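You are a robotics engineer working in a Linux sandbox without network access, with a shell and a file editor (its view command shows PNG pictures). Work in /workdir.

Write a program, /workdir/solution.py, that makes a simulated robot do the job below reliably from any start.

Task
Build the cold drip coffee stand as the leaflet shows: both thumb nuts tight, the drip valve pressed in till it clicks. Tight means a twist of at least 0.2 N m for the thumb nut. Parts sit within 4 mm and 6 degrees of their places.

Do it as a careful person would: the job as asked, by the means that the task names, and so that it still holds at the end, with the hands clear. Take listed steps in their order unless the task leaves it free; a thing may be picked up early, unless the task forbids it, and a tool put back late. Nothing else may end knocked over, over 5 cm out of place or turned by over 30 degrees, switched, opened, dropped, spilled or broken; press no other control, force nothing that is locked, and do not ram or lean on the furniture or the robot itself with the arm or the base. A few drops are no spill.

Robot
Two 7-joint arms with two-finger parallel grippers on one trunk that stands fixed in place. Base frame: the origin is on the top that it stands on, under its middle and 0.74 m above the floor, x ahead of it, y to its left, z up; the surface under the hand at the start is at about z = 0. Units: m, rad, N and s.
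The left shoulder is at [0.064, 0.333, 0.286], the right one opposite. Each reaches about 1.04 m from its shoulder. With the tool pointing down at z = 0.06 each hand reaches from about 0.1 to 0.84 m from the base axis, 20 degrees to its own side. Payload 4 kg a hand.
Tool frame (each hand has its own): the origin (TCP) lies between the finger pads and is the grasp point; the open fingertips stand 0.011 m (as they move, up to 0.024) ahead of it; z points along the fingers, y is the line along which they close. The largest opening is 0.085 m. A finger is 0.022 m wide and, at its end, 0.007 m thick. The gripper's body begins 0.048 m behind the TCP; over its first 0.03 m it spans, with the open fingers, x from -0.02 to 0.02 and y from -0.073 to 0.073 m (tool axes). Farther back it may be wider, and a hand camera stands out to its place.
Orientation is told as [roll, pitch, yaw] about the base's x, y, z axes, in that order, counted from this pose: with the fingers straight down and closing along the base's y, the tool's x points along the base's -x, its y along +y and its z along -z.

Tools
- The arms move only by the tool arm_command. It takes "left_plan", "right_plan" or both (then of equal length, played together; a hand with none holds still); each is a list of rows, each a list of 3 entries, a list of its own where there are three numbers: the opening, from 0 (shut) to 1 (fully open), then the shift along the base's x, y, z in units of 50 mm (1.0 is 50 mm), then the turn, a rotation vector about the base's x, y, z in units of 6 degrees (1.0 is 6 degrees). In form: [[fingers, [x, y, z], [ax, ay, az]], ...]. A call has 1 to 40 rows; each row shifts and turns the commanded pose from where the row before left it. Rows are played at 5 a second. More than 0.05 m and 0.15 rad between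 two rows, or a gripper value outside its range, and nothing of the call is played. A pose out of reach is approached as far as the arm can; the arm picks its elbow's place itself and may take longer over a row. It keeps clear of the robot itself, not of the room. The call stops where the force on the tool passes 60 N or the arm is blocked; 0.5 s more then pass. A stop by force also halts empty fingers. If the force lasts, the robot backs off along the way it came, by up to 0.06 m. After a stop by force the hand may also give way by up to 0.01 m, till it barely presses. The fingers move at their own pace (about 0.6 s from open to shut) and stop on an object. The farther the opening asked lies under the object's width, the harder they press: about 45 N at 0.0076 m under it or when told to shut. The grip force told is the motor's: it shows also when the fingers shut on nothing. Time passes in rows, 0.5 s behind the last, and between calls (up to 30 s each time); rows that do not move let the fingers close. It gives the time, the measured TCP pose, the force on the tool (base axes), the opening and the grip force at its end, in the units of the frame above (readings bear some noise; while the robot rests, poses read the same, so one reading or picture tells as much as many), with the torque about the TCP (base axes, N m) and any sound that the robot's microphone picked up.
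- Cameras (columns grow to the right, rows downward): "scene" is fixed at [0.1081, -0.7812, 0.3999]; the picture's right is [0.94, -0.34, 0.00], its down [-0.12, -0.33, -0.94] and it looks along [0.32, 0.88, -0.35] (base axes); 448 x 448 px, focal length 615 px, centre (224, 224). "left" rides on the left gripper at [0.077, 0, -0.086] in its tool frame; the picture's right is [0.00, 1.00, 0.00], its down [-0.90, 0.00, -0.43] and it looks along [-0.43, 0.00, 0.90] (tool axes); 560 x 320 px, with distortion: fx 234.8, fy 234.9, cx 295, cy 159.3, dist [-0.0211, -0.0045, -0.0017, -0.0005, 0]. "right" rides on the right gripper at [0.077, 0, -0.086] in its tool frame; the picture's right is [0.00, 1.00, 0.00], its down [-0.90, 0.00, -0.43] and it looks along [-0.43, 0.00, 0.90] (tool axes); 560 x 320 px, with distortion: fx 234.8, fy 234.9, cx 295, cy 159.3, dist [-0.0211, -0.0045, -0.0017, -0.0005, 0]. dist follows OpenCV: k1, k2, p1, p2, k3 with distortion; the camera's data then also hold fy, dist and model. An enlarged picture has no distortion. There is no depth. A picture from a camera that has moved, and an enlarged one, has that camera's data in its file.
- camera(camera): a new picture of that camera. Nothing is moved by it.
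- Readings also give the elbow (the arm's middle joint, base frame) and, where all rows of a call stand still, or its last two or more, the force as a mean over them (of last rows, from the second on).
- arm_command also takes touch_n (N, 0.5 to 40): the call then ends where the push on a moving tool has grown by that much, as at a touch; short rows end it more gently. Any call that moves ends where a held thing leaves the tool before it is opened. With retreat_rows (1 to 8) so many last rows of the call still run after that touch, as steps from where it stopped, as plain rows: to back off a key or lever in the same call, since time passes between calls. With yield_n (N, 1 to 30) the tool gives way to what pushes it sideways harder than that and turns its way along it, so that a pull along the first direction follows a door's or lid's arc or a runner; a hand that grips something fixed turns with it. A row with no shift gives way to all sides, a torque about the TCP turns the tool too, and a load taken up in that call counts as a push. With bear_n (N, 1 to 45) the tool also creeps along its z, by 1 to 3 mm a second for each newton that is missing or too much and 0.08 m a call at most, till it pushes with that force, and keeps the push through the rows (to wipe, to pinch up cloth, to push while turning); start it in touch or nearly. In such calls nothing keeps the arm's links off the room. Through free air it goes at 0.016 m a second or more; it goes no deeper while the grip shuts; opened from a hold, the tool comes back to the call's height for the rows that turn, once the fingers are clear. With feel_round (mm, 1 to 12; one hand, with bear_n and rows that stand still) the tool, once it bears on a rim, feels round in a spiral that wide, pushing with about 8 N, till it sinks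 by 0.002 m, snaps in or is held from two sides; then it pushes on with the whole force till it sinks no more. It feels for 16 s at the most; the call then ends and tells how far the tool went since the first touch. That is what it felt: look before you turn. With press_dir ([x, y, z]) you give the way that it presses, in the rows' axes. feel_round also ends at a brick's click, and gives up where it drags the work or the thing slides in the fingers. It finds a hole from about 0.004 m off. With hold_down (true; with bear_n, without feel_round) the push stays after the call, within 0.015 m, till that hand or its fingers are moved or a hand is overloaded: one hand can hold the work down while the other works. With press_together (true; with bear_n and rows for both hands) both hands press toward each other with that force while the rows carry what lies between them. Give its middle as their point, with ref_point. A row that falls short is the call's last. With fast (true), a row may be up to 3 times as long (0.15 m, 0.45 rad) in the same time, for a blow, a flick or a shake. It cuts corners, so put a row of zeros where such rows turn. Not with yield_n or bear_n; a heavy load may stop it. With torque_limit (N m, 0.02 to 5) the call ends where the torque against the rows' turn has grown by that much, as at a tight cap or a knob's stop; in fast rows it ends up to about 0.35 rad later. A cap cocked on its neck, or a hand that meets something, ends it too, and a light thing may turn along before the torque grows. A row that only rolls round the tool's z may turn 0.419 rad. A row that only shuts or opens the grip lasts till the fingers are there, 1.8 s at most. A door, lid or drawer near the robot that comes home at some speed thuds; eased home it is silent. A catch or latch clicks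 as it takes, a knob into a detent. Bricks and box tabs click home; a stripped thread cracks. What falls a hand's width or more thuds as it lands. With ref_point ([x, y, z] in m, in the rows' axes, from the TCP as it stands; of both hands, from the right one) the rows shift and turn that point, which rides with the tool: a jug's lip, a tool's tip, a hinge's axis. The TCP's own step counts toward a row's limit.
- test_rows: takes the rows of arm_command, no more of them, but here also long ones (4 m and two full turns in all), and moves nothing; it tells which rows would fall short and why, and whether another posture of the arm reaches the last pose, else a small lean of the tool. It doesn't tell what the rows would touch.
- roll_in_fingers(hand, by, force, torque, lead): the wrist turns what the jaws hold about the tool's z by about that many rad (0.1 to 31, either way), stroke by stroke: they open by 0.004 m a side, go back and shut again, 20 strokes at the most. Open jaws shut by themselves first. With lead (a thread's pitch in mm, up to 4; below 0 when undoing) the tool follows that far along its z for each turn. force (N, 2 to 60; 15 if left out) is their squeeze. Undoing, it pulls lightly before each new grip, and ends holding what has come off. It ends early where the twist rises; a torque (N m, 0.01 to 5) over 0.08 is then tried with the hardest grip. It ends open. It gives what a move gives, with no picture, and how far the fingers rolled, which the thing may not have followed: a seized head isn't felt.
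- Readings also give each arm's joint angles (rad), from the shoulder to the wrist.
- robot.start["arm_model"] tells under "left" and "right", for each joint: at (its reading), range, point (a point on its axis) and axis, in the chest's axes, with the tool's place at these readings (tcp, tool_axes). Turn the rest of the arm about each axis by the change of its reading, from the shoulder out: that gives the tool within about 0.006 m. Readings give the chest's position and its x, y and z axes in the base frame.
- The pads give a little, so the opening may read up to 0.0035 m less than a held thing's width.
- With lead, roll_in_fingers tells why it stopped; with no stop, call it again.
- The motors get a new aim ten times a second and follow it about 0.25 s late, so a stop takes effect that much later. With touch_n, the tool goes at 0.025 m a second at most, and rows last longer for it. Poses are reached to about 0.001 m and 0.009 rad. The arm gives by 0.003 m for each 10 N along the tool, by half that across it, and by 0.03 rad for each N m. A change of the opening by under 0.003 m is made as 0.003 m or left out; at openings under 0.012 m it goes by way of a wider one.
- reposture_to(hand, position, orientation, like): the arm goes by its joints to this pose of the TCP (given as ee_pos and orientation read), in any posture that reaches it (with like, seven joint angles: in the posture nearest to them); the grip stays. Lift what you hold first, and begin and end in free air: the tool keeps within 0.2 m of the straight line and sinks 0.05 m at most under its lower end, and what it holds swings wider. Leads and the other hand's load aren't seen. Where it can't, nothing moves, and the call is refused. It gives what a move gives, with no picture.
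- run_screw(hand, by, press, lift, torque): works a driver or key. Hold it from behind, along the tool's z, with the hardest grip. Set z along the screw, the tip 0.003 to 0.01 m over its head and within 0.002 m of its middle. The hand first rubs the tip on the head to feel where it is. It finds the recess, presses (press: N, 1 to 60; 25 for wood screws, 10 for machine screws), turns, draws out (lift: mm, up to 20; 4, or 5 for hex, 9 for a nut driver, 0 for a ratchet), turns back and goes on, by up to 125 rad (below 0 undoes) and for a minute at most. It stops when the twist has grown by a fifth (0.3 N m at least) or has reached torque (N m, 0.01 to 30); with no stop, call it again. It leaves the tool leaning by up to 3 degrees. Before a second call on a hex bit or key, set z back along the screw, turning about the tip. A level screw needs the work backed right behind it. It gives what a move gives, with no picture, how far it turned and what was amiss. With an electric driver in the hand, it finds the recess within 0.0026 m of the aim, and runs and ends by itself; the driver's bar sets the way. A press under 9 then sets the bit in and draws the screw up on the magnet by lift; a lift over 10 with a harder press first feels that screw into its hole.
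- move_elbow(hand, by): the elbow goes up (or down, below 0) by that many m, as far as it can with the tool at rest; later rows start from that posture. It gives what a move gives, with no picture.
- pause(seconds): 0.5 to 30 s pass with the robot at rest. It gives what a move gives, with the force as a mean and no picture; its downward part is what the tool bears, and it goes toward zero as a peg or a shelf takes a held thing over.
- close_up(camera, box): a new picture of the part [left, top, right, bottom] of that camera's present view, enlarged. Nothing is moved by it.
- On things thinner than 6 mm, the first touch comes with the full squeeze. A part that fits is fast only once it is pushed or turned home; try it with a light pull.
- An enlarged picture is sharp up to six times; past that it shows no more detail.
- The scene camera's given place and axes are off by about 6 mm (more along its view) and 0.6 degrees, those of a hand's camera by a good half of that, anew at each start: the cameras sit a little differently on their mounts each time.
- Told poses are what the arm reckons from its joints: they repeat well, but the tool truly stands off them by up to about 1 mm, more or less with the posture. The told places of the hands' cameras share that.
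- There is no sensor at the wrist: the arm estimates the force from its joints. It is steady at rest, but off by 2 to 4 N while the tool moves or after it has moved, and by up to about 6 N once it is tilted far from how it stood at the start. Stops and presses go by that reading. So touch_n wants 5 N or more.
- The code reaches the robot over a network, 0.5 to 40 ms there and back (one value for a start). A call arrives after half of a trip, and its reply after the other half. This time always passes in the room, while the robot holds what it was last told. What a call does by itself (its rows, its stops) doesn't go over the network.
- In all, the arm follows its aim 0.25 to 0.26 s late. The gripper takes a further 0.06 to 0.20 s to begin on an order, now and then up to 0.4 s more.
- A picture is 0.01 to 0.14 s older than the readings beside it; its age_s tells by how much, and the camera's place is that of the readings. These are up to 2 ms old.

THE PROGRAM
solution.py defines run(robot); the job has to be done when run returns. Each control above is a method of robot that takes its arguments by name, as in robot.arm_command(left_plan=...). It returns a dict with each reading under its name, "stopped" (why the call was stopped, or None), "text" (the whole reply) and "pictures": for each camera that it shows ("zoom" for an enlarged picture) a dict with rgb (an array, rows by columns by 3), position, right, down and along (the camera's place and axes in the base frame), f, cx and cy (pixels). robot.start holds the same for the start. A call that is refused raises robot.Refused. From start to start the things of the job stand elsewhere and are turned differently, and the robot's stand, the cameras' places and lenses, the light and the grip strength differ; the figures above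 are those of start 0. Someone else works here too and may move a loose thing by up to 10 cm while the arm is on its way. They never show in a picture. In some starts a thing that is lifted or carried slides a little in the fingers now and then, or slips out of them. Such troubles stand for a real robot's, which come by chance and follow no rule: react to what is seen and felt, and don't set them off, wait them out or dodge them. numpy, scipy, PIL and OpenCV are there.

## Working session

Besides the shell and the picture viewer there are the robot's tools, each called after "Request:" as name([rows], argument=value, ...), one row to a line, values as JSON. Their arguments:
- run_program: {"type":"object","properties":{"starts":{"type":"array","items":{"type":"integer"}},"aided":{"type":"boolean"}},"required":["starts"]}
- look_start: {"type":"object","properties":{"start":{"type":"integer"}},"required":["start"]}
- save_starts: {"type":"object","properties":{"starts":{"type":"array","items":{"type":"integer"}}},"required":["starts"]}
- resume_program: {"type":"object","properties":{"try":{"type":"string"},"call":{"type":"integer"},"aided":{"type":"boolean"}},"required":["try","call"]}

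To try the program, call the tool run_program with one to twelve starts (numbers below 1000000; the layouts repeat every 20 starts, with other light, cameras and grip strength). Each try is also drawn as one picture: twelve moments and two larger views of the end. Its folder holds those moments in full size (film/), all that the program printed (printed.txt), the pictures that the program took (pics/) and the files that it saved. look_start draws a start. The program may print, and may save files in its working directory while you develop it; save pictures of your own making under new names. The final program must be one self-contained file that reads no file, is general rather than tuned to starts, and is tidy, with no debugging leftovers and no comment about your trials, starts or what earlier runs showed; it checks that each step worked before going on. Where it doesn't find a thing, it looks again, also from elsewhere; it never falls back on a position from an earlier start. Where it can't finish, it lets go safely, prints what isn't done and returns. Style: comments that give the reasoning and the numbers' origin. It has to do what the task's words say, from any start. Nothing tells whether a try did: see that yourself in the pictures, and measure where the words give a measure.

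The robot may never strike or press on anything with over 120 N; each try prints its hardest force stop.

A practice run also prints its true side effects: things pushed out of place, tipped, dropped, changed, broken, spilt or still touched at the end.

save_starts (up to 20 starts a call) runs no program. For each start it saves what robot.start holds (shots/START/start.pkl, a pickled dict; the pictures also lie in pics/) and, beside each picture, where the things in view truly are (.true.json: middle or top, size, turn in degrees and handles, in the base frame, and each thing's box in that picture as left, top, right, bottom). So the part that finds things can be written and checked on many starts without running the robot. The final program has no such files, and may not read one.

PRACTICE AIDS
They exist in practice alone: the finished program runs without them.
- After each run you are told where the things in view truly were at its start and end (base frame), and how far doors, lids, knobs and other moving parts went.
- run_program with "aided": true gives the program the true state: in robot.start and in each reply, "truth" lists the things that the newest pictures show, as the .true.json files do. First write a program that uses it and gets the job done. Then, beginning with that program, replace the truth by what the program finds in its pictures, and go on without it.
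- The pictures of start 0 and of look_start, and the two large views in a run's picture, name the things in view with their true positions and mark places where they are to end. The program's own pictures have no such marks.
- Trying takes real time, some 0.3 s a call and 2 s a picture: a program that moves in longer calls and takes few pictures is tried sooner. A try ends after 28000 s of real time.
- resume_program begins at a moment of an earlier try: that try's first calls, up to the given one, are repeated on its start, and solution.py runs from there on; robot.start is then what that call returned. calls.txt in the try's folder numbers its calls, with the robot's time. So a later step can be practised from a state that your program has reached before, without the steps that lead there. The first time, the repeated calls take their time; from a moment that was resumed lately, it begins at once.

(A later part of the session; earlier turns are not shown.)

Request:
run_program(starts=[152,153,154,155,156,157,158,159,160,161,162,163])

```text
start 152: the program ran to its end; ended at 2133 s after 825 calls; force stops 0; side effects: none; picture: runs/039_start152/film.png
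truly, at the start (base frame, m): stand base middle [0.287, 0.087, 0.132], turned 91.0 degrees; long sleeve middle [0.436, 0.362, 0.07], turned -87.0 degrees; short sleeve middle [0.442, 0.262, 0.053], turned -87.0 degrees; stand shelf middle [0.244, 0.409, 0.017], turned -87.0 degrees; long sleeve middle [0.439, 0.312, 0.07], turned -87.0 degrees; short sleeve middle [0.445, 0.212, 0.053], turned -87.0 degrees; stand shelf middle [0.334, 0.414, 0.017], turned -87.0 degrees; coffee jug middle [0.428, 0.062, 0.046], turned -107.0 degrees; grounds cup middle [0.176, -0.201, 0.034], turned -34.0 degrees; water tank middle [0.113, 0.077, 0.051], turned -76.0 degrees; steel filter middle [0.285, -0.214, 0.023], turned -90.0 degrees; cup lid middle [0.337, -0.099, 0.008], turned -160.0 degrees; tank lid middle [0.258, -0.301, 0.008], turned 175.0 degrees; thumb nut middle [0.214, 0.251, 0.007], turned 162.0 degrees; drip valve middle [0.433, -0.03, 0.066], turned -56.0 degrees; valve holder middle [0.431, -0.03, 0.016], turned -56.0 degrees
truly, at the end (base frame, m): stand base middle [0.287, 0.087, 0.132], turned 90.0 degrees; long sleeve middle [0.287, 0.157, 0.082], turned -110.0 degrees; short sleeve middle [0.286, 0.157, 0.194], turned 63.0 degrees; stand shelf middle [0.287, 0.087, 0.242], turned 90.0 degrees; long sleeve middle [0.287, 0.018, 0.082], turned 37.0 degrees; short sleeve middle [0.287, 0.017, 0.194], turned 44.0 degrees; stand shelf middle [0.287, 0.087, 0.147], turned -89.0 degrees; coffee jug middle [0.287, 0.087, 0.062], turned 74.0 degrees; grounds cup middle [0.288, 0.087, 0.17], turned -167.0 degrees; water tank middle [0.288, 0.087, 0.281], turned 14.0 degrees; cup lid middle [0.288, 0.087, 0.204], turned -53.0 degrees; tank lid middle [0.288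, 0.087, 0.332], turned -74.0 degrees; thumb nut middle [0.288, 0.017, 0.254], turned 146.0 degrees; thumb nut middle [0.286, 0.157, 0.254], turned -150.0 degrees; drip valve middle [0.288, 0.087, 0.296], turned 96.0 degrees; yellow lid middle [0.25, -0.728, 0.02], turned -90.0 degrees
Looking again, since the grounds cup is not where it was.
Looking again, since the thumb nut has slipped in the fingers.
The stand is built: both thumb nuts are tight and the drip valve has clicked in.

start 153: the program ran to its end; ended at 1873 s after 758 calls; force stops 0; side effects: none; picture: runs/039_start153/film.png
truly, at the start (base frame, m): stand base middle [0.329, 0.079, 0.132], turned 82.0 degrees; long sleeve middle [0.492, 0.357, 0.07], turned -89.0 degrees; short sleeve middle [0.493, 0.257, 0.053], turned -89.0 degrees; stand shelf middle [0.23, 0.34, 0.017], turned -87.0 degrees; long sleeve middle [0.493, 0.307, 0.07], turned -89.0 degrees; short sleeve middle [0.494, 0.207, 0.053], turned -89.0 degrees; stand shelf middle [0.32, 0.345, 0.017], turned -87.0 degrees; coffee jug middle [0.41, 0.241, 0.046], turned -69.0 degrees; grounds cup middle [0.148, -0.138, 0.034], turned 126.0 degrees; water tank middle [0.156, 0.112, 0.051], turned 151.0 degrees; steel filter middle [0.443, -0.028, 0.023], turned -168.0 degrees; cup lid middle [0.253, -0.176, 0.008], turned -77.0 degrees; tank lid middle [0.446, -0.33, 0.008], turned 170.0 degrees; thumb nut middle [0.256, 0.485, 0.007], turned 5.0 degrees; thumb nut middle [0.566, 0.316, 0.007], turned -92.0 degrees; drip valve middle [0.496, 0.048, 0.066], turned -84.0 degrees
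truly, at the end (base frame, m): stand base middle [0.329, 0.079, 0.132], turned 82.0 degrees; long sleeve middle [0.339, 0.148, 0.082], turned -118.0 degrees; short sleeve middle [0.339, 0.148, 0.194], turned 53.0 degrees; stand shelf middle [0.329, 0.079, 0.147], turned -98.0 degrees; long sleeve middle [0.319, 0.01, 0.082], turned 22.0 degrees; short sleeve middle [0.319, 0.009, 0.194], turned -107.0 degrees; stand shelf middle [0.329, 0.079, 0.242], turned -99.0 degrees; coffee jug middle [0.328, 0.079, 0.062], turned -77.0 degrees; grounds cup middle [0.329, 0.079, 0.17], turned -153.0 degrees; water tank middle [0.329, 0.08, 0.281], turned -117.0 degrees; steel filter middle [0.329, 0.079, 0.178], turned -158.0 degrees; cup lid middle [0.329, 0.078, 0.204], turned 5.0 degrees; tank lid middle [0.329, 0.08, 0.332], turned -128.0 degrees; thumb nut middle [0.319, 0.01, 0.254], turned -87.0 degrees; thumb nut middle [0.339, 0.148, 0.254], turned -75.0 degrees; drip valve middle [0.329, 0.08, 0.296], turned -152.0 degrees
The stand is built: both thumb nuts are tight and the drip valve has clicked in.

start 154: the program ran to its end; ended at 1925 s after 789 calls; force stops 0; side effects: none; picture: runs/039_start154/film.png
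truly, at the start (base frame, m): stand base middle [0.145, 0.044, 0.132], turned 97.0 degrees; long sleeve middle [0.481, 0.429, 0.07], turned -94.0 degrees; short sleeve middle [0.475, 0.329, 0.053], turned -94.0 degrees; stand shelf middle [0.23, 0.267, 0.017], turned -116.0 degrees; long sleeve middle [0.478, 0.379, 0.07], turned -94.0 degrees; short sleeve middle [0.472, 0.279, 0.053], turned -94.0 degrees; stand shelf middle [0.31, 0.227, 0.017], turned -116.0 degrees; coffee jug middle [0.36, 0.056, 0.046], turned 19.0 degrees; grounds cup middle [0.182, -0.133, 0.034], turned -167.0 degrees; water tank middle [0.466, -0.264, 0.051], turned -172.0 degrees; steel filter middle [0.448, 0.039, 0.023], turned -107.0 degrees; cup lid middle [0.429, -0.374, 0.008], turned 120.0 degrees; tank lid middle [0.182, -0.374, 0.008], turned 5.0 degrees; thumb nut middle [0.446, 0.501, 0.007], turned 12.0 degrees; thumb nut middle [0.293, 0.449, 0.007], turned -72.0 degrees; drip valve middle [0.328, -0.156, 0.066], turned -79.0 degrees
truly, at the end (base frame, m): stand base middle [0.144, 0.044, 0.132], turned 97.0 degrees; long sleeve middle [0.136, 0.114, 0.082], turned -177.0 degrees; short sleeve middle [0.135, 0.114, 0.194], turned -156.0 degrees; stand shelf middle [0.144, 0.044, 0.147], turned -83.0 degrees; long sleeve middle [0.152, -0.025, 0.082], turned -167.0 degrees; short sleeve middle [0.153, -0.025, 0.194], turned -146.0 degrees; stand shelf middle [0.144, 0.044, 0.242], turned -83.0 degrees; coffee jug middle [0.143, 0.044, 0.062], turned -25.0 degrees; grounds cup middle [0.144, 0.043, 0.17], turned -71.0 degrees; water tank middle [0.144, 0.045, 0.281], turned -104.0 degrees; steel filter middle [0.144, 0.044, 0.178], turned -19.0 degrees; cup lid middle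 [0.144, 0.043, 0.204], turned -132.0 degrees; tank lid middle [0.144, 0.044, 0.332], turned 12.0 degrees; thumb nut middle [0.135, 0.113, 0.254], turned 27.0 degrees; thumb nut middle [0.153, -0.025, 0.254], turned -15.0 degrees; drip valve middle [0.144, 0.045, 0.296], turned -160.0 degrees
Looking again, since the thumb nut has slipped in the fingers.
The stand is built: both thumb nuts are tight and the drip valve has clicked in.

start 155: the program ran to its end; ended at 1831 s after 755 calls; force stops 0; side effects: none; picture: runs/039_start155/film.png
truly, at the start (base frame, m): stand base middle [0.346, 0.001, 0.132], turned -78.0 degrees; long sleeve middle [0.516, 0.321, 0.07], turned -104.0 degrees; short sleeve middle [0.492, 0.224, 0.053], turned -104.0 degrees; stand shelf middle [0.196, 0.264, 0.017], turned -90.0 degrees; long sleeve middle [0.504, 0.272, 0.07], turned -104.0 degrees; short sleeve middle [0.481, 0.175, 0.053], turned -104.0 degrees; stand shelf middle [0.286, 0.264, 0.017], turned -90.0 degrees; coffee jug middle [0.474, 0.029, 0.046], turned 28.0 degrees; grounds cup middle [0.34, -0.176, 0.034], turned -146.0 degrees; water tank middle [0.317, -0.344, 0.051], turned 65.0 degrees; steel filter middle [0.202, 0.023, 0.023], turned -149.0 degrees; cup lid middle [0.501, -0.439, 0.008], turned 119.0 degrees; tank lid middle [0.528, -0.257, 0.008], turned 172.0 degrees; thumb nut middle [0.413, 0.54, 0.007], turned 95.0 degrees; thumb nut middle [0.33, 0.408, 0.007], turned 20.0 degrees; drip valve middle [0.49, -0.125, 0.066], turned -71.0 degrees
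truly, at the end (base frame, m): stand base middle [0.345, 0.001, 0.132], turned -78.0 degrees; long sleeve middle [0.359, -0.068, 0.082], turned 58.0 degrees; short sleeve middle [0.33, 0.069, 0.194], turned -120.0 degrees; stand shelf middle [0.345, 0.0, 0.147], turned -77.0 degrees; long sleeve middle [0.33, 0.068, 0.082], turned 59.0 degrees; short sleeve middle [0.36, -0.068, 0.194], turned -111.0 degrees; stand shelf middle [0.345, 0.0, 0.242], turned 102.0 degrees; coffee jug middle [0.346, 0.001, 0.062], turned 160.0 degrees; grounds cup middle [0.345, 0.001, 0.17], turned -43.0 degrees; water tank middle [0.345, 0.0, 0.281], turned -102.0 degrees; cup lid middle [0.344, 0.0, 0.204], turned -158.0 degrees; tank lid middle [0.346, -0.001, 0.332], turned -135.0 degrees; thumb nut middle [0.33, 0.069, 0.254], turned 172.0 degrees; thumb nut middle [0.36, -0.068, 0.254], turned 27.0 degrees; drip valve middle [0.345, 0.0, 0.296], turned -160.0 degrees
The stand is built: both thumb nuts are tight and the drip valve has clicked in.

start 156: the program ran to its end; ended at 2228 s after 922 calls; force stops 0; side effects: none; picture: runs/039_start156/film.png
truly, at the start (base frame, m): stand base middle [0.329, -0.045, 0.132], turned 16.0 degrees; long sleeve middle [0.478, 0.273, 0.07], turned -83.0 degrees; short sleeve middle [0.49, 0.173, 0.053], turned -83.0 degrees; stand shelf middle [0.201, 0.184, 0.017], turned -69.0 degrees; long sleeve middle [0.484, 0.223, 0.07], turned -83.0 degrees; short sleeve middle [0.496, 0.124, 0.053], turned -83.0 degrees; stand shelf middle [0.285, 0.217, 0.017], turned -69.0 degrees; coffee jug middle [0.445, -0.408, 0.046], turned -74.0 degrees; grounds cup middle [0.316, -0.405, 0.034], turned 26.0 degrees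; water tank middle [0.281, -0.275, 0.051], turned 111.0 degrees; steel filter middle [0.214, -0.193, 0.023], turned -178.0 degrees; cup lid middle [0.383, -0.534, 0.008], turned -165.0 degrees; tank lid middle [0.527, -0.272, 0.008], turned -177.0 degrees; thumb nut middle [0.393, 0.31, 0.007], turned -167.0 degrees; thumb nut middle [0.562, 0.248, 0.007], turned -43.0 degrees; drip valve middle [0.426, -0.239, 0.066], turned -127.0 degrees
truly, at the end (base frame, m): stand base middle [0.329, -0.044, 0.132], turned 16.0 degrees; long sleeve middle [0.261, -0.063, 0.082], turned 64.0 degrees; short sleeve middle [0.262, -0.064, 0.194], turned -18.0 degrees; stand shelf middle [0.329, -0.044, 0.242], turned -164.0 degrees; long sleeve middle [0.396, -0.025, 0.082], turned 92.0 degrees; short sleeve middle [0.396, -0.024, 0.194], turned 82.0 degrees; stand shelf middle [0.329, -0.044, 0.147], turned -164.0 degrees; coffee jug middle [0.329, -0.045, 0.062], turned -49.0 degrees; water tank middle [0.329, -0.043, 0.281], turned 127.0 degrees; tank lid middle [0.329, -0.043, 0.332], turned -133.0 degrees; thumb nut middle [0.262, -0.064, 0.254], turned -107.0 degrees; thumb nut middle [0.396, -0.025, 0.254], turned -80.0 degrees; drip valve middle [0.329, -0.043, 0.296], turned 180.0 degrees
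Looking whether it has fallen into its place, since the short sleeve has slipped in the fingers.
Looking again, since the short sleeve does not show in its place.
Looking again, since the thumb nut has slipped in the fingers.
The stand is built: both thumb nuts are tight and the drip valve has clicked in.

start 157: the program ran to its end; ended at 2000 s after 796 calls; force stops 0; side effects: none; picture: runs/039_start157/film.png
truly, at the start (base frame, m): stand base middle [0.166, 0.006, 0.132], turned 101.0 degrees; long sleeve middle [0.495, 0.274, 0.07], turned -96.0 degrees; short sleeve middle [0.485, 0.174, 0.053], turned -96.0 degrees; stand shelf middle [0.241, 0.312, 0.017], turned -104.0 degrees; long sleeve middle [0.49, 0.224, 0.07], turned -96.0 degrees; short sleeve middle [0.479, 0.125, 0.053], turned -96.0 degrees; stand shelf middle [0.329, 0.291, 0.017], turned -104.0 degrees; coffee jug middle [0.446, 0.029, 0.046], turned 92.0 degrees; grounds cup middle [0.342, -0.245, 0.034], turned 22.0 degrees; water tank middle [0.345, -0.385, 0.051], turned -52.0 degrees; steel filter middle [0.178, -0.154, 0.023], turned 92.0 degrees; cup lid middle [0.487, -0.265, 0.008], turned -59.0 degrees; tank lid middle [0.231, -0.281, 0.008], turned -67.0 degrees; thumb nut middle [0.378, 0.488, 0.007], turned 89.0 degrees; thumb nut middle [0.202, 0.464, 0.007], turned 110.0 degrees; drip valve middle [0.374, -0.155, 0.066], turned -86.0 degrees
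truly, at the end (base frame, m): stand base middle [0.166, 0.007, 0.132], turned 100.0 degrees; long sleeve middle [0.153, 0.076, 0.082], turned -156.0 degrees; short sleeve middle [0.178, -0.062, 0.194], turned 65.0 degrees; stand shelf middle [0.165, 0.007, 0.147], turned 101.0 degrees; long sleeve middle [0.178, -0.062, 0.082], turned -135.0 degrees; short sleeve middle [0.153, 0.076, 0.194], turned 55.0 degrees; stand shelf middle [0.165, 0.007, 0.242], turned -80.0 degrees; coffee jug middle [0.165, 0.007, 0.062], turned -118.0 degrees; grounds cup middle [0.166, 0.007, 0.17], turned 133.0 degrees; water tank middle [0.165, 0.006, 0.281], turned 49.0 degrees; cup lid middle [0.166, 0.008, 0.204], turned 21.0 degrees; tank lid middle [0.165, 0.006, 0.332], turned 33.0 degrees; thumb nut middle [0.153, 0.076, 0.254], turned 166.0 degrees; thumb nut middle [0.178, -0.062, 0.254], turned 176.0 degrees; drip valve middle [0.165, 0.006, 0.296], turned 115.0 degrees
Looking again, since the filter is not where it was.
The stand is built: both thumb nuts are tight and the drip valve has clicked in.

start 158: the program ran to its end; ended at 1907 s after 773 calls; force stops 0; side effects: none; picture: runs/039_start158/film.png
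truly, at the start (base frame, m): stand base middle [0.356, 0.036, 0.132], turned -99.0 degrees; long sleeve middle [0.477, 0.361, 0.07], turned -89.0 degrees; short sleeve middle [0.48, 0.261, 0.053], turned -89.0 degrees; stand shelf middle [0.271, 0.294, 0.017], turned -74.0 degrees; long sleeve middle [0.478, 0.311, 0.07], turned -89.0 degrees; short sleeve middle [0.481, 0.211, 0.053], turned -89.0 degrees; stand shelf middle [0.357, 0.319, 0.017], turned -74.0 degrees; coffee jug middle [0.212, 0.14, 0.046], turned 96.0 degrees; grounds cup middle [0.39, -0.479, 0.034], turned 103.0 degrees; water tank middle [0.509, -0.007, 0.051], turned -29.0 degrees; steel filter middle [0.288, -0.137, 0.023], turned 177.0 degrees; cup lid middle [0.18, -0.362, 0.008], turned 126.0 degrees; tank lid middle [0.453, -0.263, 0.008], turned 166.0 degrees; thumb nut middle [0.501, 0.135, 0.007], turned -53.0 degrees; thumb nut middle [0.553, 0.305, 0.007], turned -111.0 degrees; drip valve middle [0.404, -0.17, 0.066], turned -87.0 degrees
truly, at the end (base frame, m): stand base middle [0.356, 0.036, 0.132], turned -99.0 degrees; long sleeve middle [0.368, 0.105, 0.082], turned -107.0 degrees; short sleeve middle [0.367, 0.104, 0.194], turned -97.0 degrees; stand shelf middle [0.356, 0.036, 0.147], turned 80.0 degrees; long sleeve middle [0.344, -0.033, 0.082], turned 13.0 degrees; short sleeve middle [0.344, -0.034, 0.194], turned 32.0 degrees; stand shelf middle [0.355, 0.036, 0.242], turned 81.0 degrees; coffee jug middle [0.357, 0.036, 0.062], turned -109.0 degrees; grounds cup middle [0.356, 0.037, 0.17], turned -169.0 degrees; water tank middle [0.356, 0.035, 0.281], turned -38.0 degrees; steel filter middle [0.357, 0.038, 0.178], turned -94.0 degrees; cup lid middle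 [0.356, 0.037, 0.204], turned 136.0 degrees; tank lid middle [0.356, 0.035, 0.332], turned -154.0 degrees; thumb nut middle [0.367, 0.105, 0.254], turned -32.0 degrees; thumb nut middle [0.344, -0.033, 0.254], turned 170.0 degrees; drip valve middle [0.356, 0.035, 0.296], turned -146.0 degrees
Looking again, since the jug is not where it was.
The stand is built: both thumb nuts are tight and the drip valve has clicked in.

start 159: the program ran to its end; ended at 2352 s after 968 calls; force stops 0; side effects: none; picture: runs/039_start159/film.png
truly, at the start (base frame, m): stand base middle [0.387, 0.137, 0.132], turned -166.0 degrees; long sleeve middle [0.49, 0.434, 0.07], turned -93.0 degrees; short sleeve middle [0.484, 0.334, 0.053], turned -93.0 degrees; stand shelf middle [0.214, 0.389, 0.017], turned -100.0 degrees; long sleeve middle [0.487, 0.384, 0.07], turned -93.0 degrees; short sleeve middle [0.481, 0.284, 0.053], turned -93.0 degrees; stand shelf middle [0.302, 0.373, 0.017], turned -100.0 degrees; coffee jug middle [0.335, -0.121, 0.046], turned -11.0 degrees; water tank middle [0.26, -0.297, 0.051], turned -14.0 degrees; steel filter middle [0.534, -0.274, 0.023], turned -23.0 degrees; cup lid middle [0.453, -0.166, 0.008], turned -61.0 degrees; tank lid middle [0.413, -0.01, 0.008], turned -63.0 degrees; thumb nut middle [0.204, 0.572, 0.007], turned -147.0 degrees; thumb nut middle [0.565, 0.443, 0.007], turned 39.0 degrees; drip valve middle [0.5, -0.047, 0.066], turned -90.0 degrees; valve holder middle [0.499, -0.046, 0.016], turned -90.0 degrees
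truly, at the end (base frame, m): stand base middle [0.387, 0.137, 0.132], turned -165.0 degrees; long sleeve middle [0.455, 0.155, 0.082], turned 22.0 degrees; short sleeve middle [0.454, 0.155, 0.194], turned 43.0 degrees; stand shelf middle [0.387, 0.138, 0.147], turned -165.0 degrees; long sleeve middle [0.319, 0.12, 0.082], turned -130.0 degrees; short sleeve middle [0.319, 0.12, 0.194], turned -108.0 degrees; stand shelf middle [0.387, 0.138, 0.242], turned -165.0 degrees; coffee jug middle [0.387, 0.138, 0.062], turned 152.0 degrees; grounds cup middle [0.386, 0.138, 0.17], turned -43.0 degrees; water tank middle [0.386, 0.138, 0.281], turned 1.0 degrees; cup lid middle [0.386, 0.138, 0.204], turned -96.0 degrees; tank lid middle [0.386, 0.138, 0.332], turned -49.0 degrees; thumb nut middle [0.455, 0.155, 0.254], turned -144.0 degrees; thumb nut middle [0.319, 0.12, 0.254], turned -160.0 degrees; drip valve middle [0.386, 0.138, 0.296], turned -115.0 degrees; yellow lid middle [0.35, -0.728, 0.02], turned -90.0 degrees
Looking whether it has fallen into its place, since the grounds cup has slipped in the fingers.
Looking again, since the grounds cup does not show in its place.
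Looking whether it has fallen into its place, since the thumb nut has slipped in the fingers.
Looking again, since the thumb nut does not show in its place.
The stand is built: both thumb nuts are tight and the drip valve has clicked in.

start 160: the program ran to its end; ended at 2136 s after 879 calls; force stops 0; side effects: none; picture: runs/039_start160/film.png
truly, at the start (base frame, m): stand base middle [0.176, 0.121, 0.132], turned -128.0 degrees; long sleeve middle [0.587, 0.453, 0.07], turned -90.0 degrees; short sleeve middle [0.586, 0.353, 0.053], turned -90.0 degrees; stand shelf middle [0.395, 0.323, 0.017], turned -70.0 degrees; long sleeve middle [0.586, 0.403, 0.07], turned -90.0 degrees; short sleeve middle [0.586, 0.303, 0.053], turned -90.0 degrees; stand shelf middle [0.48, 0.353, 0.017], turned -70.0 degrees; coffee jug middle [0.462, 0.129, 0.046], turned 176.0 degrees; grounds cup middle [0.384, -0.002, 0.034], turned 121.0 degrees; water tank middle [0.445, -0.126, 0.051], turned 133.0 degrees; steel filter middle [0.345, 0.188, 0.023], turned 168.0 degrees; cup lid middle [0.465, -0.277, 0.008], turned 30.0 degrees; tank lid middle [0.294, -0.246, 0.008], turned -179.0 degrees; thumb nut middle [0.291, 0.389, 0.007], turned 1.0 degrees; thumb nut middle [0.33, 0.615, 0.007], turned 122.0 degrees; drip valve middle [0.488, -0.019, 0.066], turned -90.0 degrees
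truly, at the end (base frame, m): stand base middle [0.176, 0.121, 0.132], turned -128.0 degrees; long sleeve middle [0.133, 0.066, 0.082], turned 173.0 degrees; short sleeve middle [0.219, 0.176, 0.194], turned -148.0 degrees; stand shelf middle [0.176, 0.121, 0.147], turned 52.0 degrees; long sleeve middle [0.218, 0.177, 0.082], turned -26.0 degrees; short sleeve middle [0.133, 0.066, 0.194], turned -168.0 degrees; stand shelf middle [0.175, 0.121, 0.242], turned -128.0 degrees; coffee jug middle [0.175, 0.121, 0.062], turned -52.0 degrees; grounds cup middle [0.175, 0.122, 0.17], turned -127.0 degrees; water tank middle [0.175, 0.12, 0.281], turned 175.0 degrees; steel filter middle [0.175, 0.122, 0.178], turned -171.0 degrees; cup lid middle [0.175, 0.122, 0.204], turned 163.0 degrees; tank lid middle [0.175, 0.12, 0.332], turned -123.0 degrees; thumb nut middle [0.218, 0.176, 0.254], turned 103.0 degrees; thumb nut middle [0.133, 0.065, 0.254], turned -89.0 degrees; drip valve middle [0.175, 0.12, 0.296], turned 53.0 degrees
Looking whether it has fallen into its place, since the thumb nut has slipped in the fingers.
Looking again, since the thumb nut does not show in its place.
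The stand is built: both thumb nuts are tight and the drip valve has clicked in.

start 161: the program ran to its end; ended at 1786 s after 731 calls; force stops 0; side effects: none; picture: runs/039_start161/film.png
truly, at the start (base frame, m): stand base middle [0.291, 0.04, 0.132], turned -2.0 degrees; long sleeve middle [0.49, 0.242, 0.07], turned -89.0 degrees; short sleeve middle [0.491, 0.142, 0.053], turned -89.0 degrees; stand shelf middle [0.308, 0.258, 0.017], turned -84.0 degrees; long sleeve middle [0.491, 0.192, 0.07], turned -89.0 degrees; short sleeve middle [0.492, 0.092, 0.053], turned -89.0 degrees; stand shelf middle [0.397, 0.268, 0.017], turned -84.0 degrees; coffee jug middle [0.31, -0.281, 0.046], turned -155.0 degrees; grounds cup middle [0.391, -0.083, 0.034], turned 45.0 degrees; steel filter middle [0.506, -0.022, 0.023], turned -2.0 degrees; cup lid middle [0.515, -0.403, 0.008], turned -91.0 degrees; tank lid middle [0.429, -0.384, 0.008], turned 173.0 degrees; thumb nut middle [0.169, 0.179, 0.007], turned 63.0 degrees; thumb nut middle [0.624, 0.302, 0.007], turned 91.0 degrees; drip valve middle [0.513, -0.114, 0.066], turned -105.0 degrees; peg holder middle [0.491, 0.167, 0.015], turned -89.0 degrees
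truly, at the end (base frame, m): stand base middle [0.29, 0.041, 0.132], turned -2.0 degrees; long sleeve middle [0.361, 0.039, 0.082], turned -101.0 degrees; short sleeve middle [0.221, 0.044, 0.194], turned -131.0 degrees; stand shelf middle [0.29, 0.041, 0.147], turned 178.0 degrees; long sleeve middle [0.221, 0.044, 0.082], turned -131.0 degrees; short sleeve middle [0.36, 0.039, 0.194], turned 89.0 degrees; stand shelf middle [0.291, 0.041, 0.242], turned 178.0 degrees; coffee jug middle [0.291, 0.041, 0.062], turned 83.0 degrees; grounds cup middle [0.29, 0.041, 0.17], turned 45.0 degrees; water tank middle [0.291, 0.04, 0.281], turned -50.0 degrees; steel filter middle [0.29, 0.041, 0.178], turned -93.0 degrees; cup lid middle [0.291, 0.041, 0.204], turned -122.0 degrees; tank lid middle [0.291, 0.04, 0.332], turned 151.0 degrees; thumb nut middle [0.36, 0.038, 0.254], turned 34.0 degrees; thumb nut middle [0.22, 0.043, 0.254], turned 12.0 degrees; drip valve middle [0.291, 0.04, 0.296], turned -127.0 degrees
The stand is built: both thumb nuts are tight and the drip valve has clicked in.

start 162: the program ran to its end; ended at 1794 s after 742 calls; force stops 0; side effects: none; picture: runs/039_start162/film.png
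truly, at the start (base frame, m): stand base middle [0.321, -0.059, 0.132], turned -173.0 degrees; long sleeve middle [0.455, 0.357, 0.07], turned -83.0 degrees; short sleeve middle [0.466, 0.258, 0.053], turned -83.0 degrees; stand shelf middle [0.163, 0.209, 0.017], turned -99.0 degrees; long sleeve middle [0.46, 0.307, 0.07], turned -83.0 degrees; short sleeve middle [0.472, 0.208, 0.053], turned -83.0 degrees; stand shelf middle [0.252, 0.195, 0.017], turned -99.0 degrees; coffee jug middle [0.128, -0.109, 0.046], turned -111.0 degrees; grounds cup middle [0.239, -0.349, 0.034], turned 146.0 degrees; water tank middle [0.384, -0.192, 0.051], turned -21.0 degrees; steel filter middle [0.409, 0.064, 0.023], turned 10.0 degrees; cup lid middle [0.347, -0.402, 0.008], turned 154.0 degrees; tank lid middle [0.176, -0.468, 0.008], turned -9.0 degrees; thumb nut middle [0.206, 0.046, 0.007], turned -66.0 degrees; thumb nut middle [0.564, 0.345, 0.007], turned 109.0 degrees; drip valve middle [0.362, -0.288, 0.066], turned -83.0 degrees
truly, at the end (base frame, m): stand base middle [0.322, -0.059, 0.132], turned -173.0 degrees; long sleeve middle [0.391, -0.05, 0.082], turned -106.0 degrees; short sleeve middle [0.391, -0.05, 0.194], turned -96.0 degrees; stand shelf middle [0.322, -0.059, 0.147], turned -173.0 degrees; long sleeve middle [0.253, -0.067, 0.082], turned 53.0 degrees; short sleeve middle [0.252, -0.067, 0.194], turned -109.0 degrees; stand shelf middle [0.321, -0.059, 0.242], turned -173.0 degrees; coffee jug middle [0.321, -0.059, 0.062], turned -43.0 degrees; grounds cup middle [0.323, -0.059, 0.17], turned -107.0 degrees; water tank middle [0.321, -0.059, 0.281], turned -74.0 degrees; steel filter middle [0.322, -0.059, 0.178], turned 17.0 degrees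; cup lid middle [0.323, -0.059, 0.204], turned -59.0 degrees; tank lid middle [0.321, -0.058, 0.332], turned -40.0 degrees; thumb nut middle [0.252, -0.068, 0.254], turned -85.0 degrees; thumb nut middle [0.391, -0.051, 0.254], turned 51.0 degrees; drip valve middle [0.321, -0.059, 0.296], turned 103.0 degrees
The stand is built: both thumb nuts are tight and the drip valve has clicked in.

start 163: the program ran to its end; ended at 1926 s after 802 calls; force stops 0; side effects: none; picture: runs/039_start163/film.png
truly, at the start (base frame, m): stand base middle [0.199, -0.014, 0.132], turned -174.0 degrees; long sleeve middle [0.439, 0.443, 0.07], turned -76.0 degrees; short sleeve middle [0.463, 0.346, 0.053], turned -76.0 degrees; stand shelf middle [0.238, 0.394, 0.017], turned -67.0 degrees; long sleeve middle [0.451, 0.395, 0.07], turned -76.0 degrees; short sleeve middle [0.475, 0.298, 0.053], turned -76.0 degrees; stand shelf middle [0.321, 0.43, 0.017], turned -67.0 degrees; coffee jug middle [0.318, 0.106, 0.046], turned 54.0 degrees; grounds cup middle [0.28, 0.201, 0.034], turned -85.0 degrees; water tank middle [0.582, -0.146, 0.051], turned 30.0 degrees; steel filter middle [0.122, 0.161, 0.023], turned 101.0 degrees; cup lid middle [0.355, -0.293, 0.008], turned 51.0 degrees; tank lid middle [0.434, 0.014, 0.008], turned -176.0 degrees; thumb nut middle [0.158, 0.523, 0.007], turned -97.0 degrees; thumb nut middle [0.455, 0.21, 0.007], turned -69.0 degrees; drip valve middle [0.43, -0.125, 0.066], turned -85.0 degrees
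truly, at the end (base frame, m): stand base middle [0.201, -0.012, 0.132], turned -173.0 degrees; long sleeve middle [0.271, -0.003, 0.082], turned -123.0 degrees; short sleeve middle [0.131, -0.02, 0.194], turned -139.0 degrees; stand shelf middle [0.201, -0.011, 0.242], turned 7.0 degrees; long sleeve middle [0.132, -0.02, 0.082], turned 41.0 degrees; short sleeve middle [0.271, -0.003, 0.194], turned 72.0 degrees; stand shelf middle [0.201, -0.012, 0.147], turned 7.0 degrees; coffee jug middle [0.201, -0.011, 0.062], turned 120.0 degrees; grounds cup middle [0.201, -0.011, 0.17], turned -78.0 degrees; water tank middle [0.201, -0.012, 0.281], turned 117.0 degrees; cup lid middle [0.202, -0.011, 0.204], turned 28.0 degrees; tank lid middle [0.202, -0.011, 0.332], turned -169.0 degrees; thumb nut middle [0.131, -0.02, 0.254], turned 100.0 degrees; thumb nut middle [0.27, -0.003, 0.254], turned -95.0 degrees; drip valve middle [0.201, -0.012, 0.296], turned -178.0 degrees; yellow lid middle [0.3, -0.728, 0.02], turned -90.0 degrees
Looking again, since the thumb nut is not where it was.
The stand is built: both thumb nuts are tight and the drip valve has clicked in.
```

```bash
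cd /workdir && cmp solution.py runs/039_start152/solution.py && echo "solution.py is the file that ran" && cp solution.py bak/solution_039.py && for s in $(seq 152 163); do d=runs/039_start$s; echo "$s rolls: $(grep -c roll_in_fingers $d/calls.txt) last pics: $(ls $d/pics/*_zoom.png | tail -1 | xargs basename)"; done; ls runs/039_start156 runs/039_start156/film; grep roll_in_fingers runs/039_start156/calls.txt
```

```text
solution.py is the file that ran
152 rolls: 8 last pics: 874_zoom.png
153 rolls: 8 last pics: 801_zoom.png
154 rolls: 8 last pics: 835_zoom.png
155 rolls: 9 last pics: 802_zoom.png
156 rolls: 8 last pics: 969_zoom.png
157 rolls: 9 last pics: 840_zoom.png
158 rolls: 9 last pics: 816_zoom.png
159 rolls: 9 last pics: 990_zoom.png
160 rolls: 8 last pics: 926_zoom.png
161 rolls: 8 last pics: 773_zoom.png
162 rolls: 8 last pics: 784_zoom.png
163 rolls: 9 last pics: 845_zoom.png
runs/039_start156:
calls.txt
film
film.png
pics
printed.txt
solution.py

runs/039_start156/film:
00_0s.png
01_63s.png
02_113s.png
03_205s.png
04_310s.png
05_501s.png
06_705s.png
07_1036s.png
08_1214s.png
09_1533s.png
10_1850s.png
11_2228s.png
600 1302.4 s roll_in_fingers
606 1378.9 s roll_in_fingers
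612 1422.5 s roll_in_fingers
614 1428.6 s roll_in_fingers
772 1850.2 s roll_in_fingers
778 1926.4 s roll_in_fingers
784 1969.7 s roll_in_fingers
786 1982.7 s roll_in_fingers
```

View /workdir/runs/039_start156/film.png

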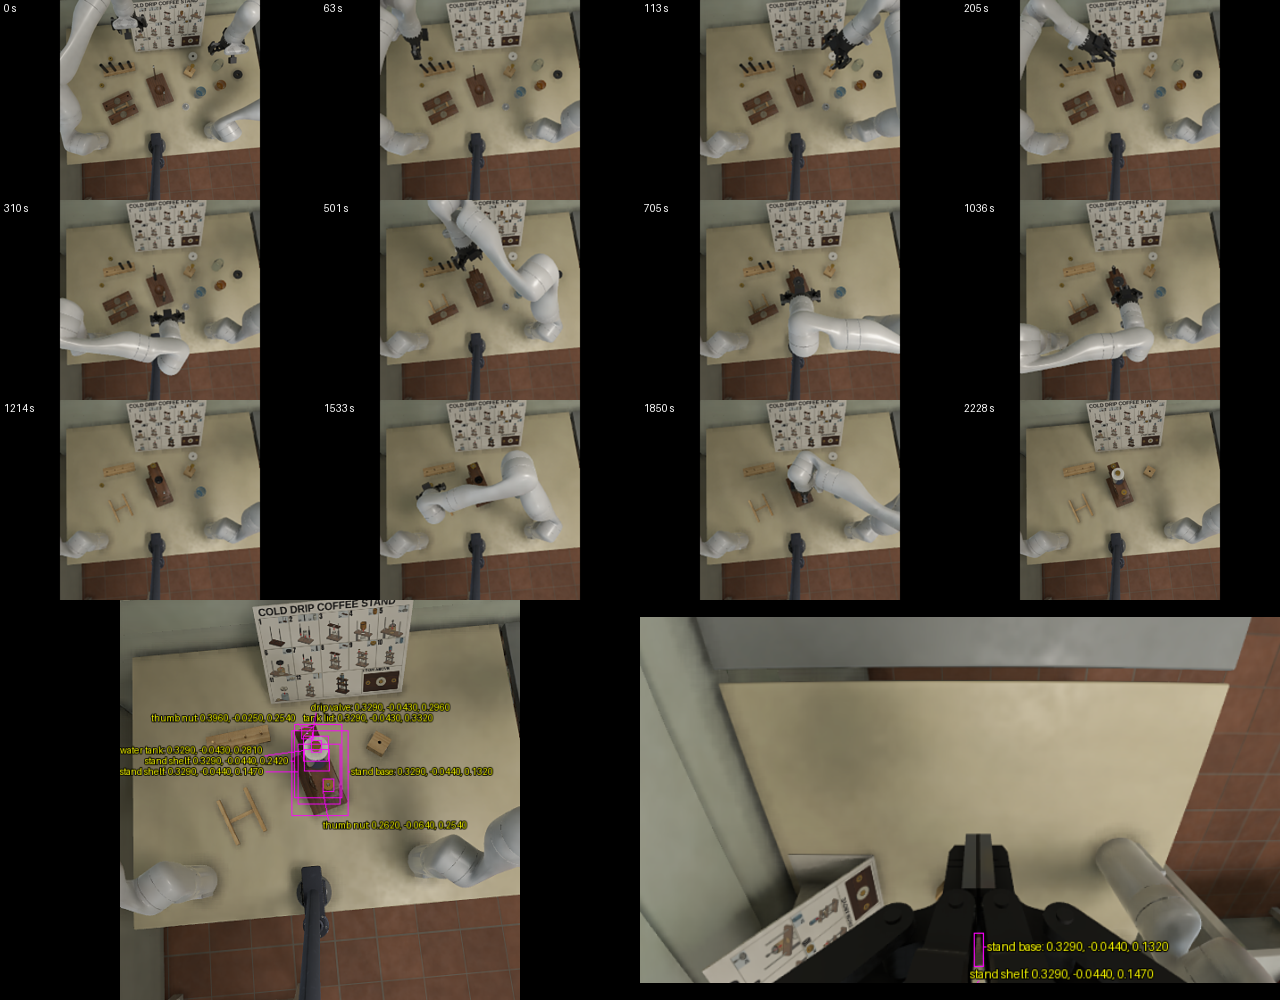

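```bash
cd /workdir && cmp solution.py bak/solution_039.py && echo same && wc -l solution.py && for n in 152 155 156 157 159 163; do echo == $n; ls runs/039_start$n/pics/*.png | tail -6; tail -8 runs/039_start$n/printed.txt; done; cat mont.py
```

```text
same
2344 solution.py
== 152
runs/039_start152/pics/843_zoom.png
runs/039_start152/pics/846_zoom.png
runs/039_start152/pics/850_zoom.png
runs/039_start152/pics/863_zoom.png
runs/039_start152/pics/867_zoom.png
runs/039_start152/pics/874_zoom.png
Looking again, since the grounds cup is not where it was.
Looking again, since the thumb nut has slipped in the fingers.
The stand is built: both thumb nuts are tight and the drip valve has clicked in.
== 155
runs/039_start155/pics/776_zoom.png
runs/039_start155/pics/779_zoom.png
runs/039_start155/pics/783_zoom.png
runs/039_start155/pics/795_zoom.png
runs/039_start155/pics/799_zoom.png
runs/039_start155/pics/802_zoom.png
The stand is built: both thumb nuts are tight and the drip valve has clicked in.
== 156
runs/039_start156/pics/942_zoom.png
runs/039_start156/pics/944_zoom.png
runs/039_start156/pics/948_zoom.png
runs/039_start156/pics/963_zoom.png
runs/039_start156/pics/966_zoom.png
runs/039_start156/pics/969_zoom.png
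Looking whether it has fallen into its place, since the short sleeve has slipped in the fingers.
Looking again, since the short sleeve does not show in its place.
Looking again, since the thumb nut has slipped in the fingers.
The stand is built: both thumb nuts are tight and the drip valve has clicked in.
== 157
runs/039_start157/pics/812_zoom.png
runs/039_start157/pics/815_zoom.png
runs/039_start157/pics/819_zoom.png
runs/039_start157/pics/832_zoom.png
runs/039_start157/pics/835_zoom.png
runs/039_start157/pics/840_zoom.png
Looking again, since the filter is not where it was.
The stand is built: both thumb nuts are tight and the drip valve has clicked in.
== 159
runs/039_start159/pics/980_zoom.png
runs/039_start159/pics/983_zoom.png
runs/039_start159/pics/985_zoom.png
runs/039_start159/pics/986_zoom.png
runs/039_start159/pics/988_zoom.png
runs/039_start159/pics/990_zoom.png
Looking whether it has fallen into its place, since the grounds cup has slipped in the fingers.
Looking again, since the grounds cup does not show in its place.
Looking whether it has fallen into its place, since the thumb nut has slipped in the fingers.
Looking again, since the thumb nut does not show in its place.
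The stand is built: both thumb nuts are tight and the drip valve has clicked in.
== 163
runs/039_start163/pics/819_zoom.png
runs/039_start163/pics/821_zoom.png
runs/039_start163/pics/825_zoom.png
runs/039_start163/pics/839_zoom.png
runs/039_start163/pics/842_zoom.png
runs/039_start163/pics/845_zoom.png
Looking again, since the thumb nut is not where it was.
The stand is built: both thumb nuts are tight and the drip valve has clicked in.
import sys,cv2,numpy as np,glob
def mont(files,out,cols=3,scale=1.0,gain=1.0,label=True):
    ims=[cv2.imread(f) if isinstance(f,str) else f for f in files]
    if scale!=1: ims=[cv2.resize(i,None,fx=scale,fy=scale,interpolation=cv2.INTER_AREA if scale<1 else cv2.INTER_CUBIC) for i in ims]
    h=max(i.shape[0] for i in ims); w=max(i.shape[1] for i in ims)
    rows=(len(ims)+cols-1)//cols
    o=np.zeros((rows*h,cols*w,3),np.uint8)
    for k,i in enumerate(ims):
        i=np.clip(i*gain,0,255).astype(np.uint8)
        if label and isinstance(files[k],str): cv2.putText(i,files[k].split('/')[-1][:-4],(3,14),0,0.5,(0,0,255),1)
        o[k//cols*h:k//cols*h+i.shape[0],k%cols*w:k%cols*w+i.shape[1]]=i
    cv2.imwrite(out,o)
if __name__=='__main__':
    cols=int(sys.argv[1]); sc=float(sys.argv[2]); mont(sys.argv[3:],'tmp/m.png',cols,sc)
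```

```bash
cd /workdir && grep -n "def inspect" -A70 solution.py | head -150; grep -n "^def run" -A70 solution.py
```

```text
2192:    def inspect(self, step, part):
2193-        """Looks from two sides, with the hand empty, whether the part is in its place."""
2194-        before, part.pose = part.pose, self.goal(step)
2195-        views, stand = self.look_round(part, *self.stand()), self.stand()
2196-        found = track(views, stand, self.screens(*stand), ARM_ERROR, on_table(8 * MM, 3 * DEG), part.middle())
2197-        if found.bears_out(self.base):
2198-            moved = level(found.moved, part.middle())
2199-            self.move_stand(moved)
2200-            part.pose = moved @ part.pose
2201-            shifts = np.eye(6)[:3]
2202-            found = track(views, [part], self.screens(part), shifts * MM, shifts * 8 * MM, part.middle())
2203-            if found.bears_out(part):
2204-                part.pose = found.moved @ part.pose
2205-                return
2206-        part.pose = before
2207-        raise Trouble(f"the {part.kind.name} does not show in its place")
2208-
2209-    def place(self, step):
2210-        """Gets a part to its place, by as many moves as that takes, and returns it."""
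2211-        for _ in range(ATTEMPTS):
2212-            for part in self.loose:
2213-                goal = self.goal(step)
2214-                if (part.kind is step.kind and part not in [arm.load for arm in self.arms] and is_upright(part.pose)
2215-                        and np.linalg.norm((part.pose - goal)[:3, 3]) < 3.5 * MM):
2216-                    part.pose = shifted(goal, (part.pose - goal)[:3, 3] * [1, 1, 0])
2217-                    self.loose.remove(part)
2218-                    self.fitted.append(part)
2219-                    return part
2220-            move = self.next_move(step)
2221-            if not move.hold.width:
2222-                self.push(move)
2223-                continue
2224-            if not move.arm.load:
2225-                self.pick(move)
2226-            if not move.final:
2227-                self.set_down(move)
2228-                continue
2229-            try:
2230-                self.put(move, step)
2231-            except Slip as slip:
2232-                print(f"Looking whether it has fallen into its place, since {slip}.")
2233-                self.withdraw()
2234-            self.move = None
2235-            self.inspect(step, move.part)
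2236-        raise Trouble(f"the {step.kind.name} does not stay in its place")
2237-
2238-    def tighten(self, step, nut):
2239-        """Runs the nut down its rod, and tightens it."""
2240-        move = self.plan_work(nut, HOLDS[NUT][:1])
2241-        arm, along = move.arm, np.array([[0, 0, 1.0, 0, 0, 0]])
2242-
2243-        def roll(by, torque):
2244-            # The light squeeze slips at about 0.2 N m, so the nut cannot be overrun; the torque
2245-            # is then reached slowly, with the hardest grip.
2246-            reply = arm.read(self.robot.roll_in_fingers(hand=arm.name, by=by, force=15, torque=torque,
2247-                                                        lead=PITCH * np.sign(by)))
2248-            arm.aim, arm.opening = arm.pose, arm.width
2249-            return "torque" in str(reply["stopped"])
2250-
2251-        self.reach(move)
2252-        for _ in range(ATTEMPTS):
2253-            arm.grip(move.hold.release)
2254-            arm.settle(move.hold.tool(nut.pose, yaw_of(arm.pose @ inverse(move.hold.grip)) - yaw_of(nut.pose)))
2255-            tight = roll(min(16, 4 + 2 * np.pi * abs(nut.pose[2, 3] - step.place[2, 3]) / (PITCH * MM)), 0.3)
2256-            found = self.locate(arm, [nut], np.vstack([on_table(0.3 * MM), along * 3 * MM]),
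2257-                                np.vstack([on_table(1 * MM), along * 7 * MM]))
2258-            if not found.bears_out(nut):
2259-                raise Trouble("the thumb nut does not show on its rod")
2260-            nut.pose = found.moved @ nut.pose
2261-            if tight and nut.pose[2, 3] < step.place[2, 3] + 1.5 * MM:
2262-                # The twist is read to about 0.1 N m, hence twice the 0.2 N m that count as tight.
2332:def run(robot):
2333-    builder, to_do = Builder(robot), list(STEPS)
2334-    try:
2335-        builder.persist(builder.survey)
2336-        while to_do:
2337-            builder.do(to_do[0])
2338-            del to_do[0]
2339-        print("The stand is built: both thumb nuts are tight and the drip valve has clicked in.")
2340-    except (Trouble, robot.Refused) as trouble:
2341-        print(f"Stopped, since {trouble}. Not done: {', '.join(step.kind.name for step in to_do)}.")
2342-    finally:
2343-        with contextlib.suppress(robot.Refused):
2344-            builder.leave()
```

```bash
cd /workdir && python3 mont.py 4 0.7 $(ls runs/039_start156/pics/*.png | tail -12) && python3 -c "
import cv2; print(cv2.imread('tmp/m.png').shape)"
```

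```text
(669, 1568, 3)
```

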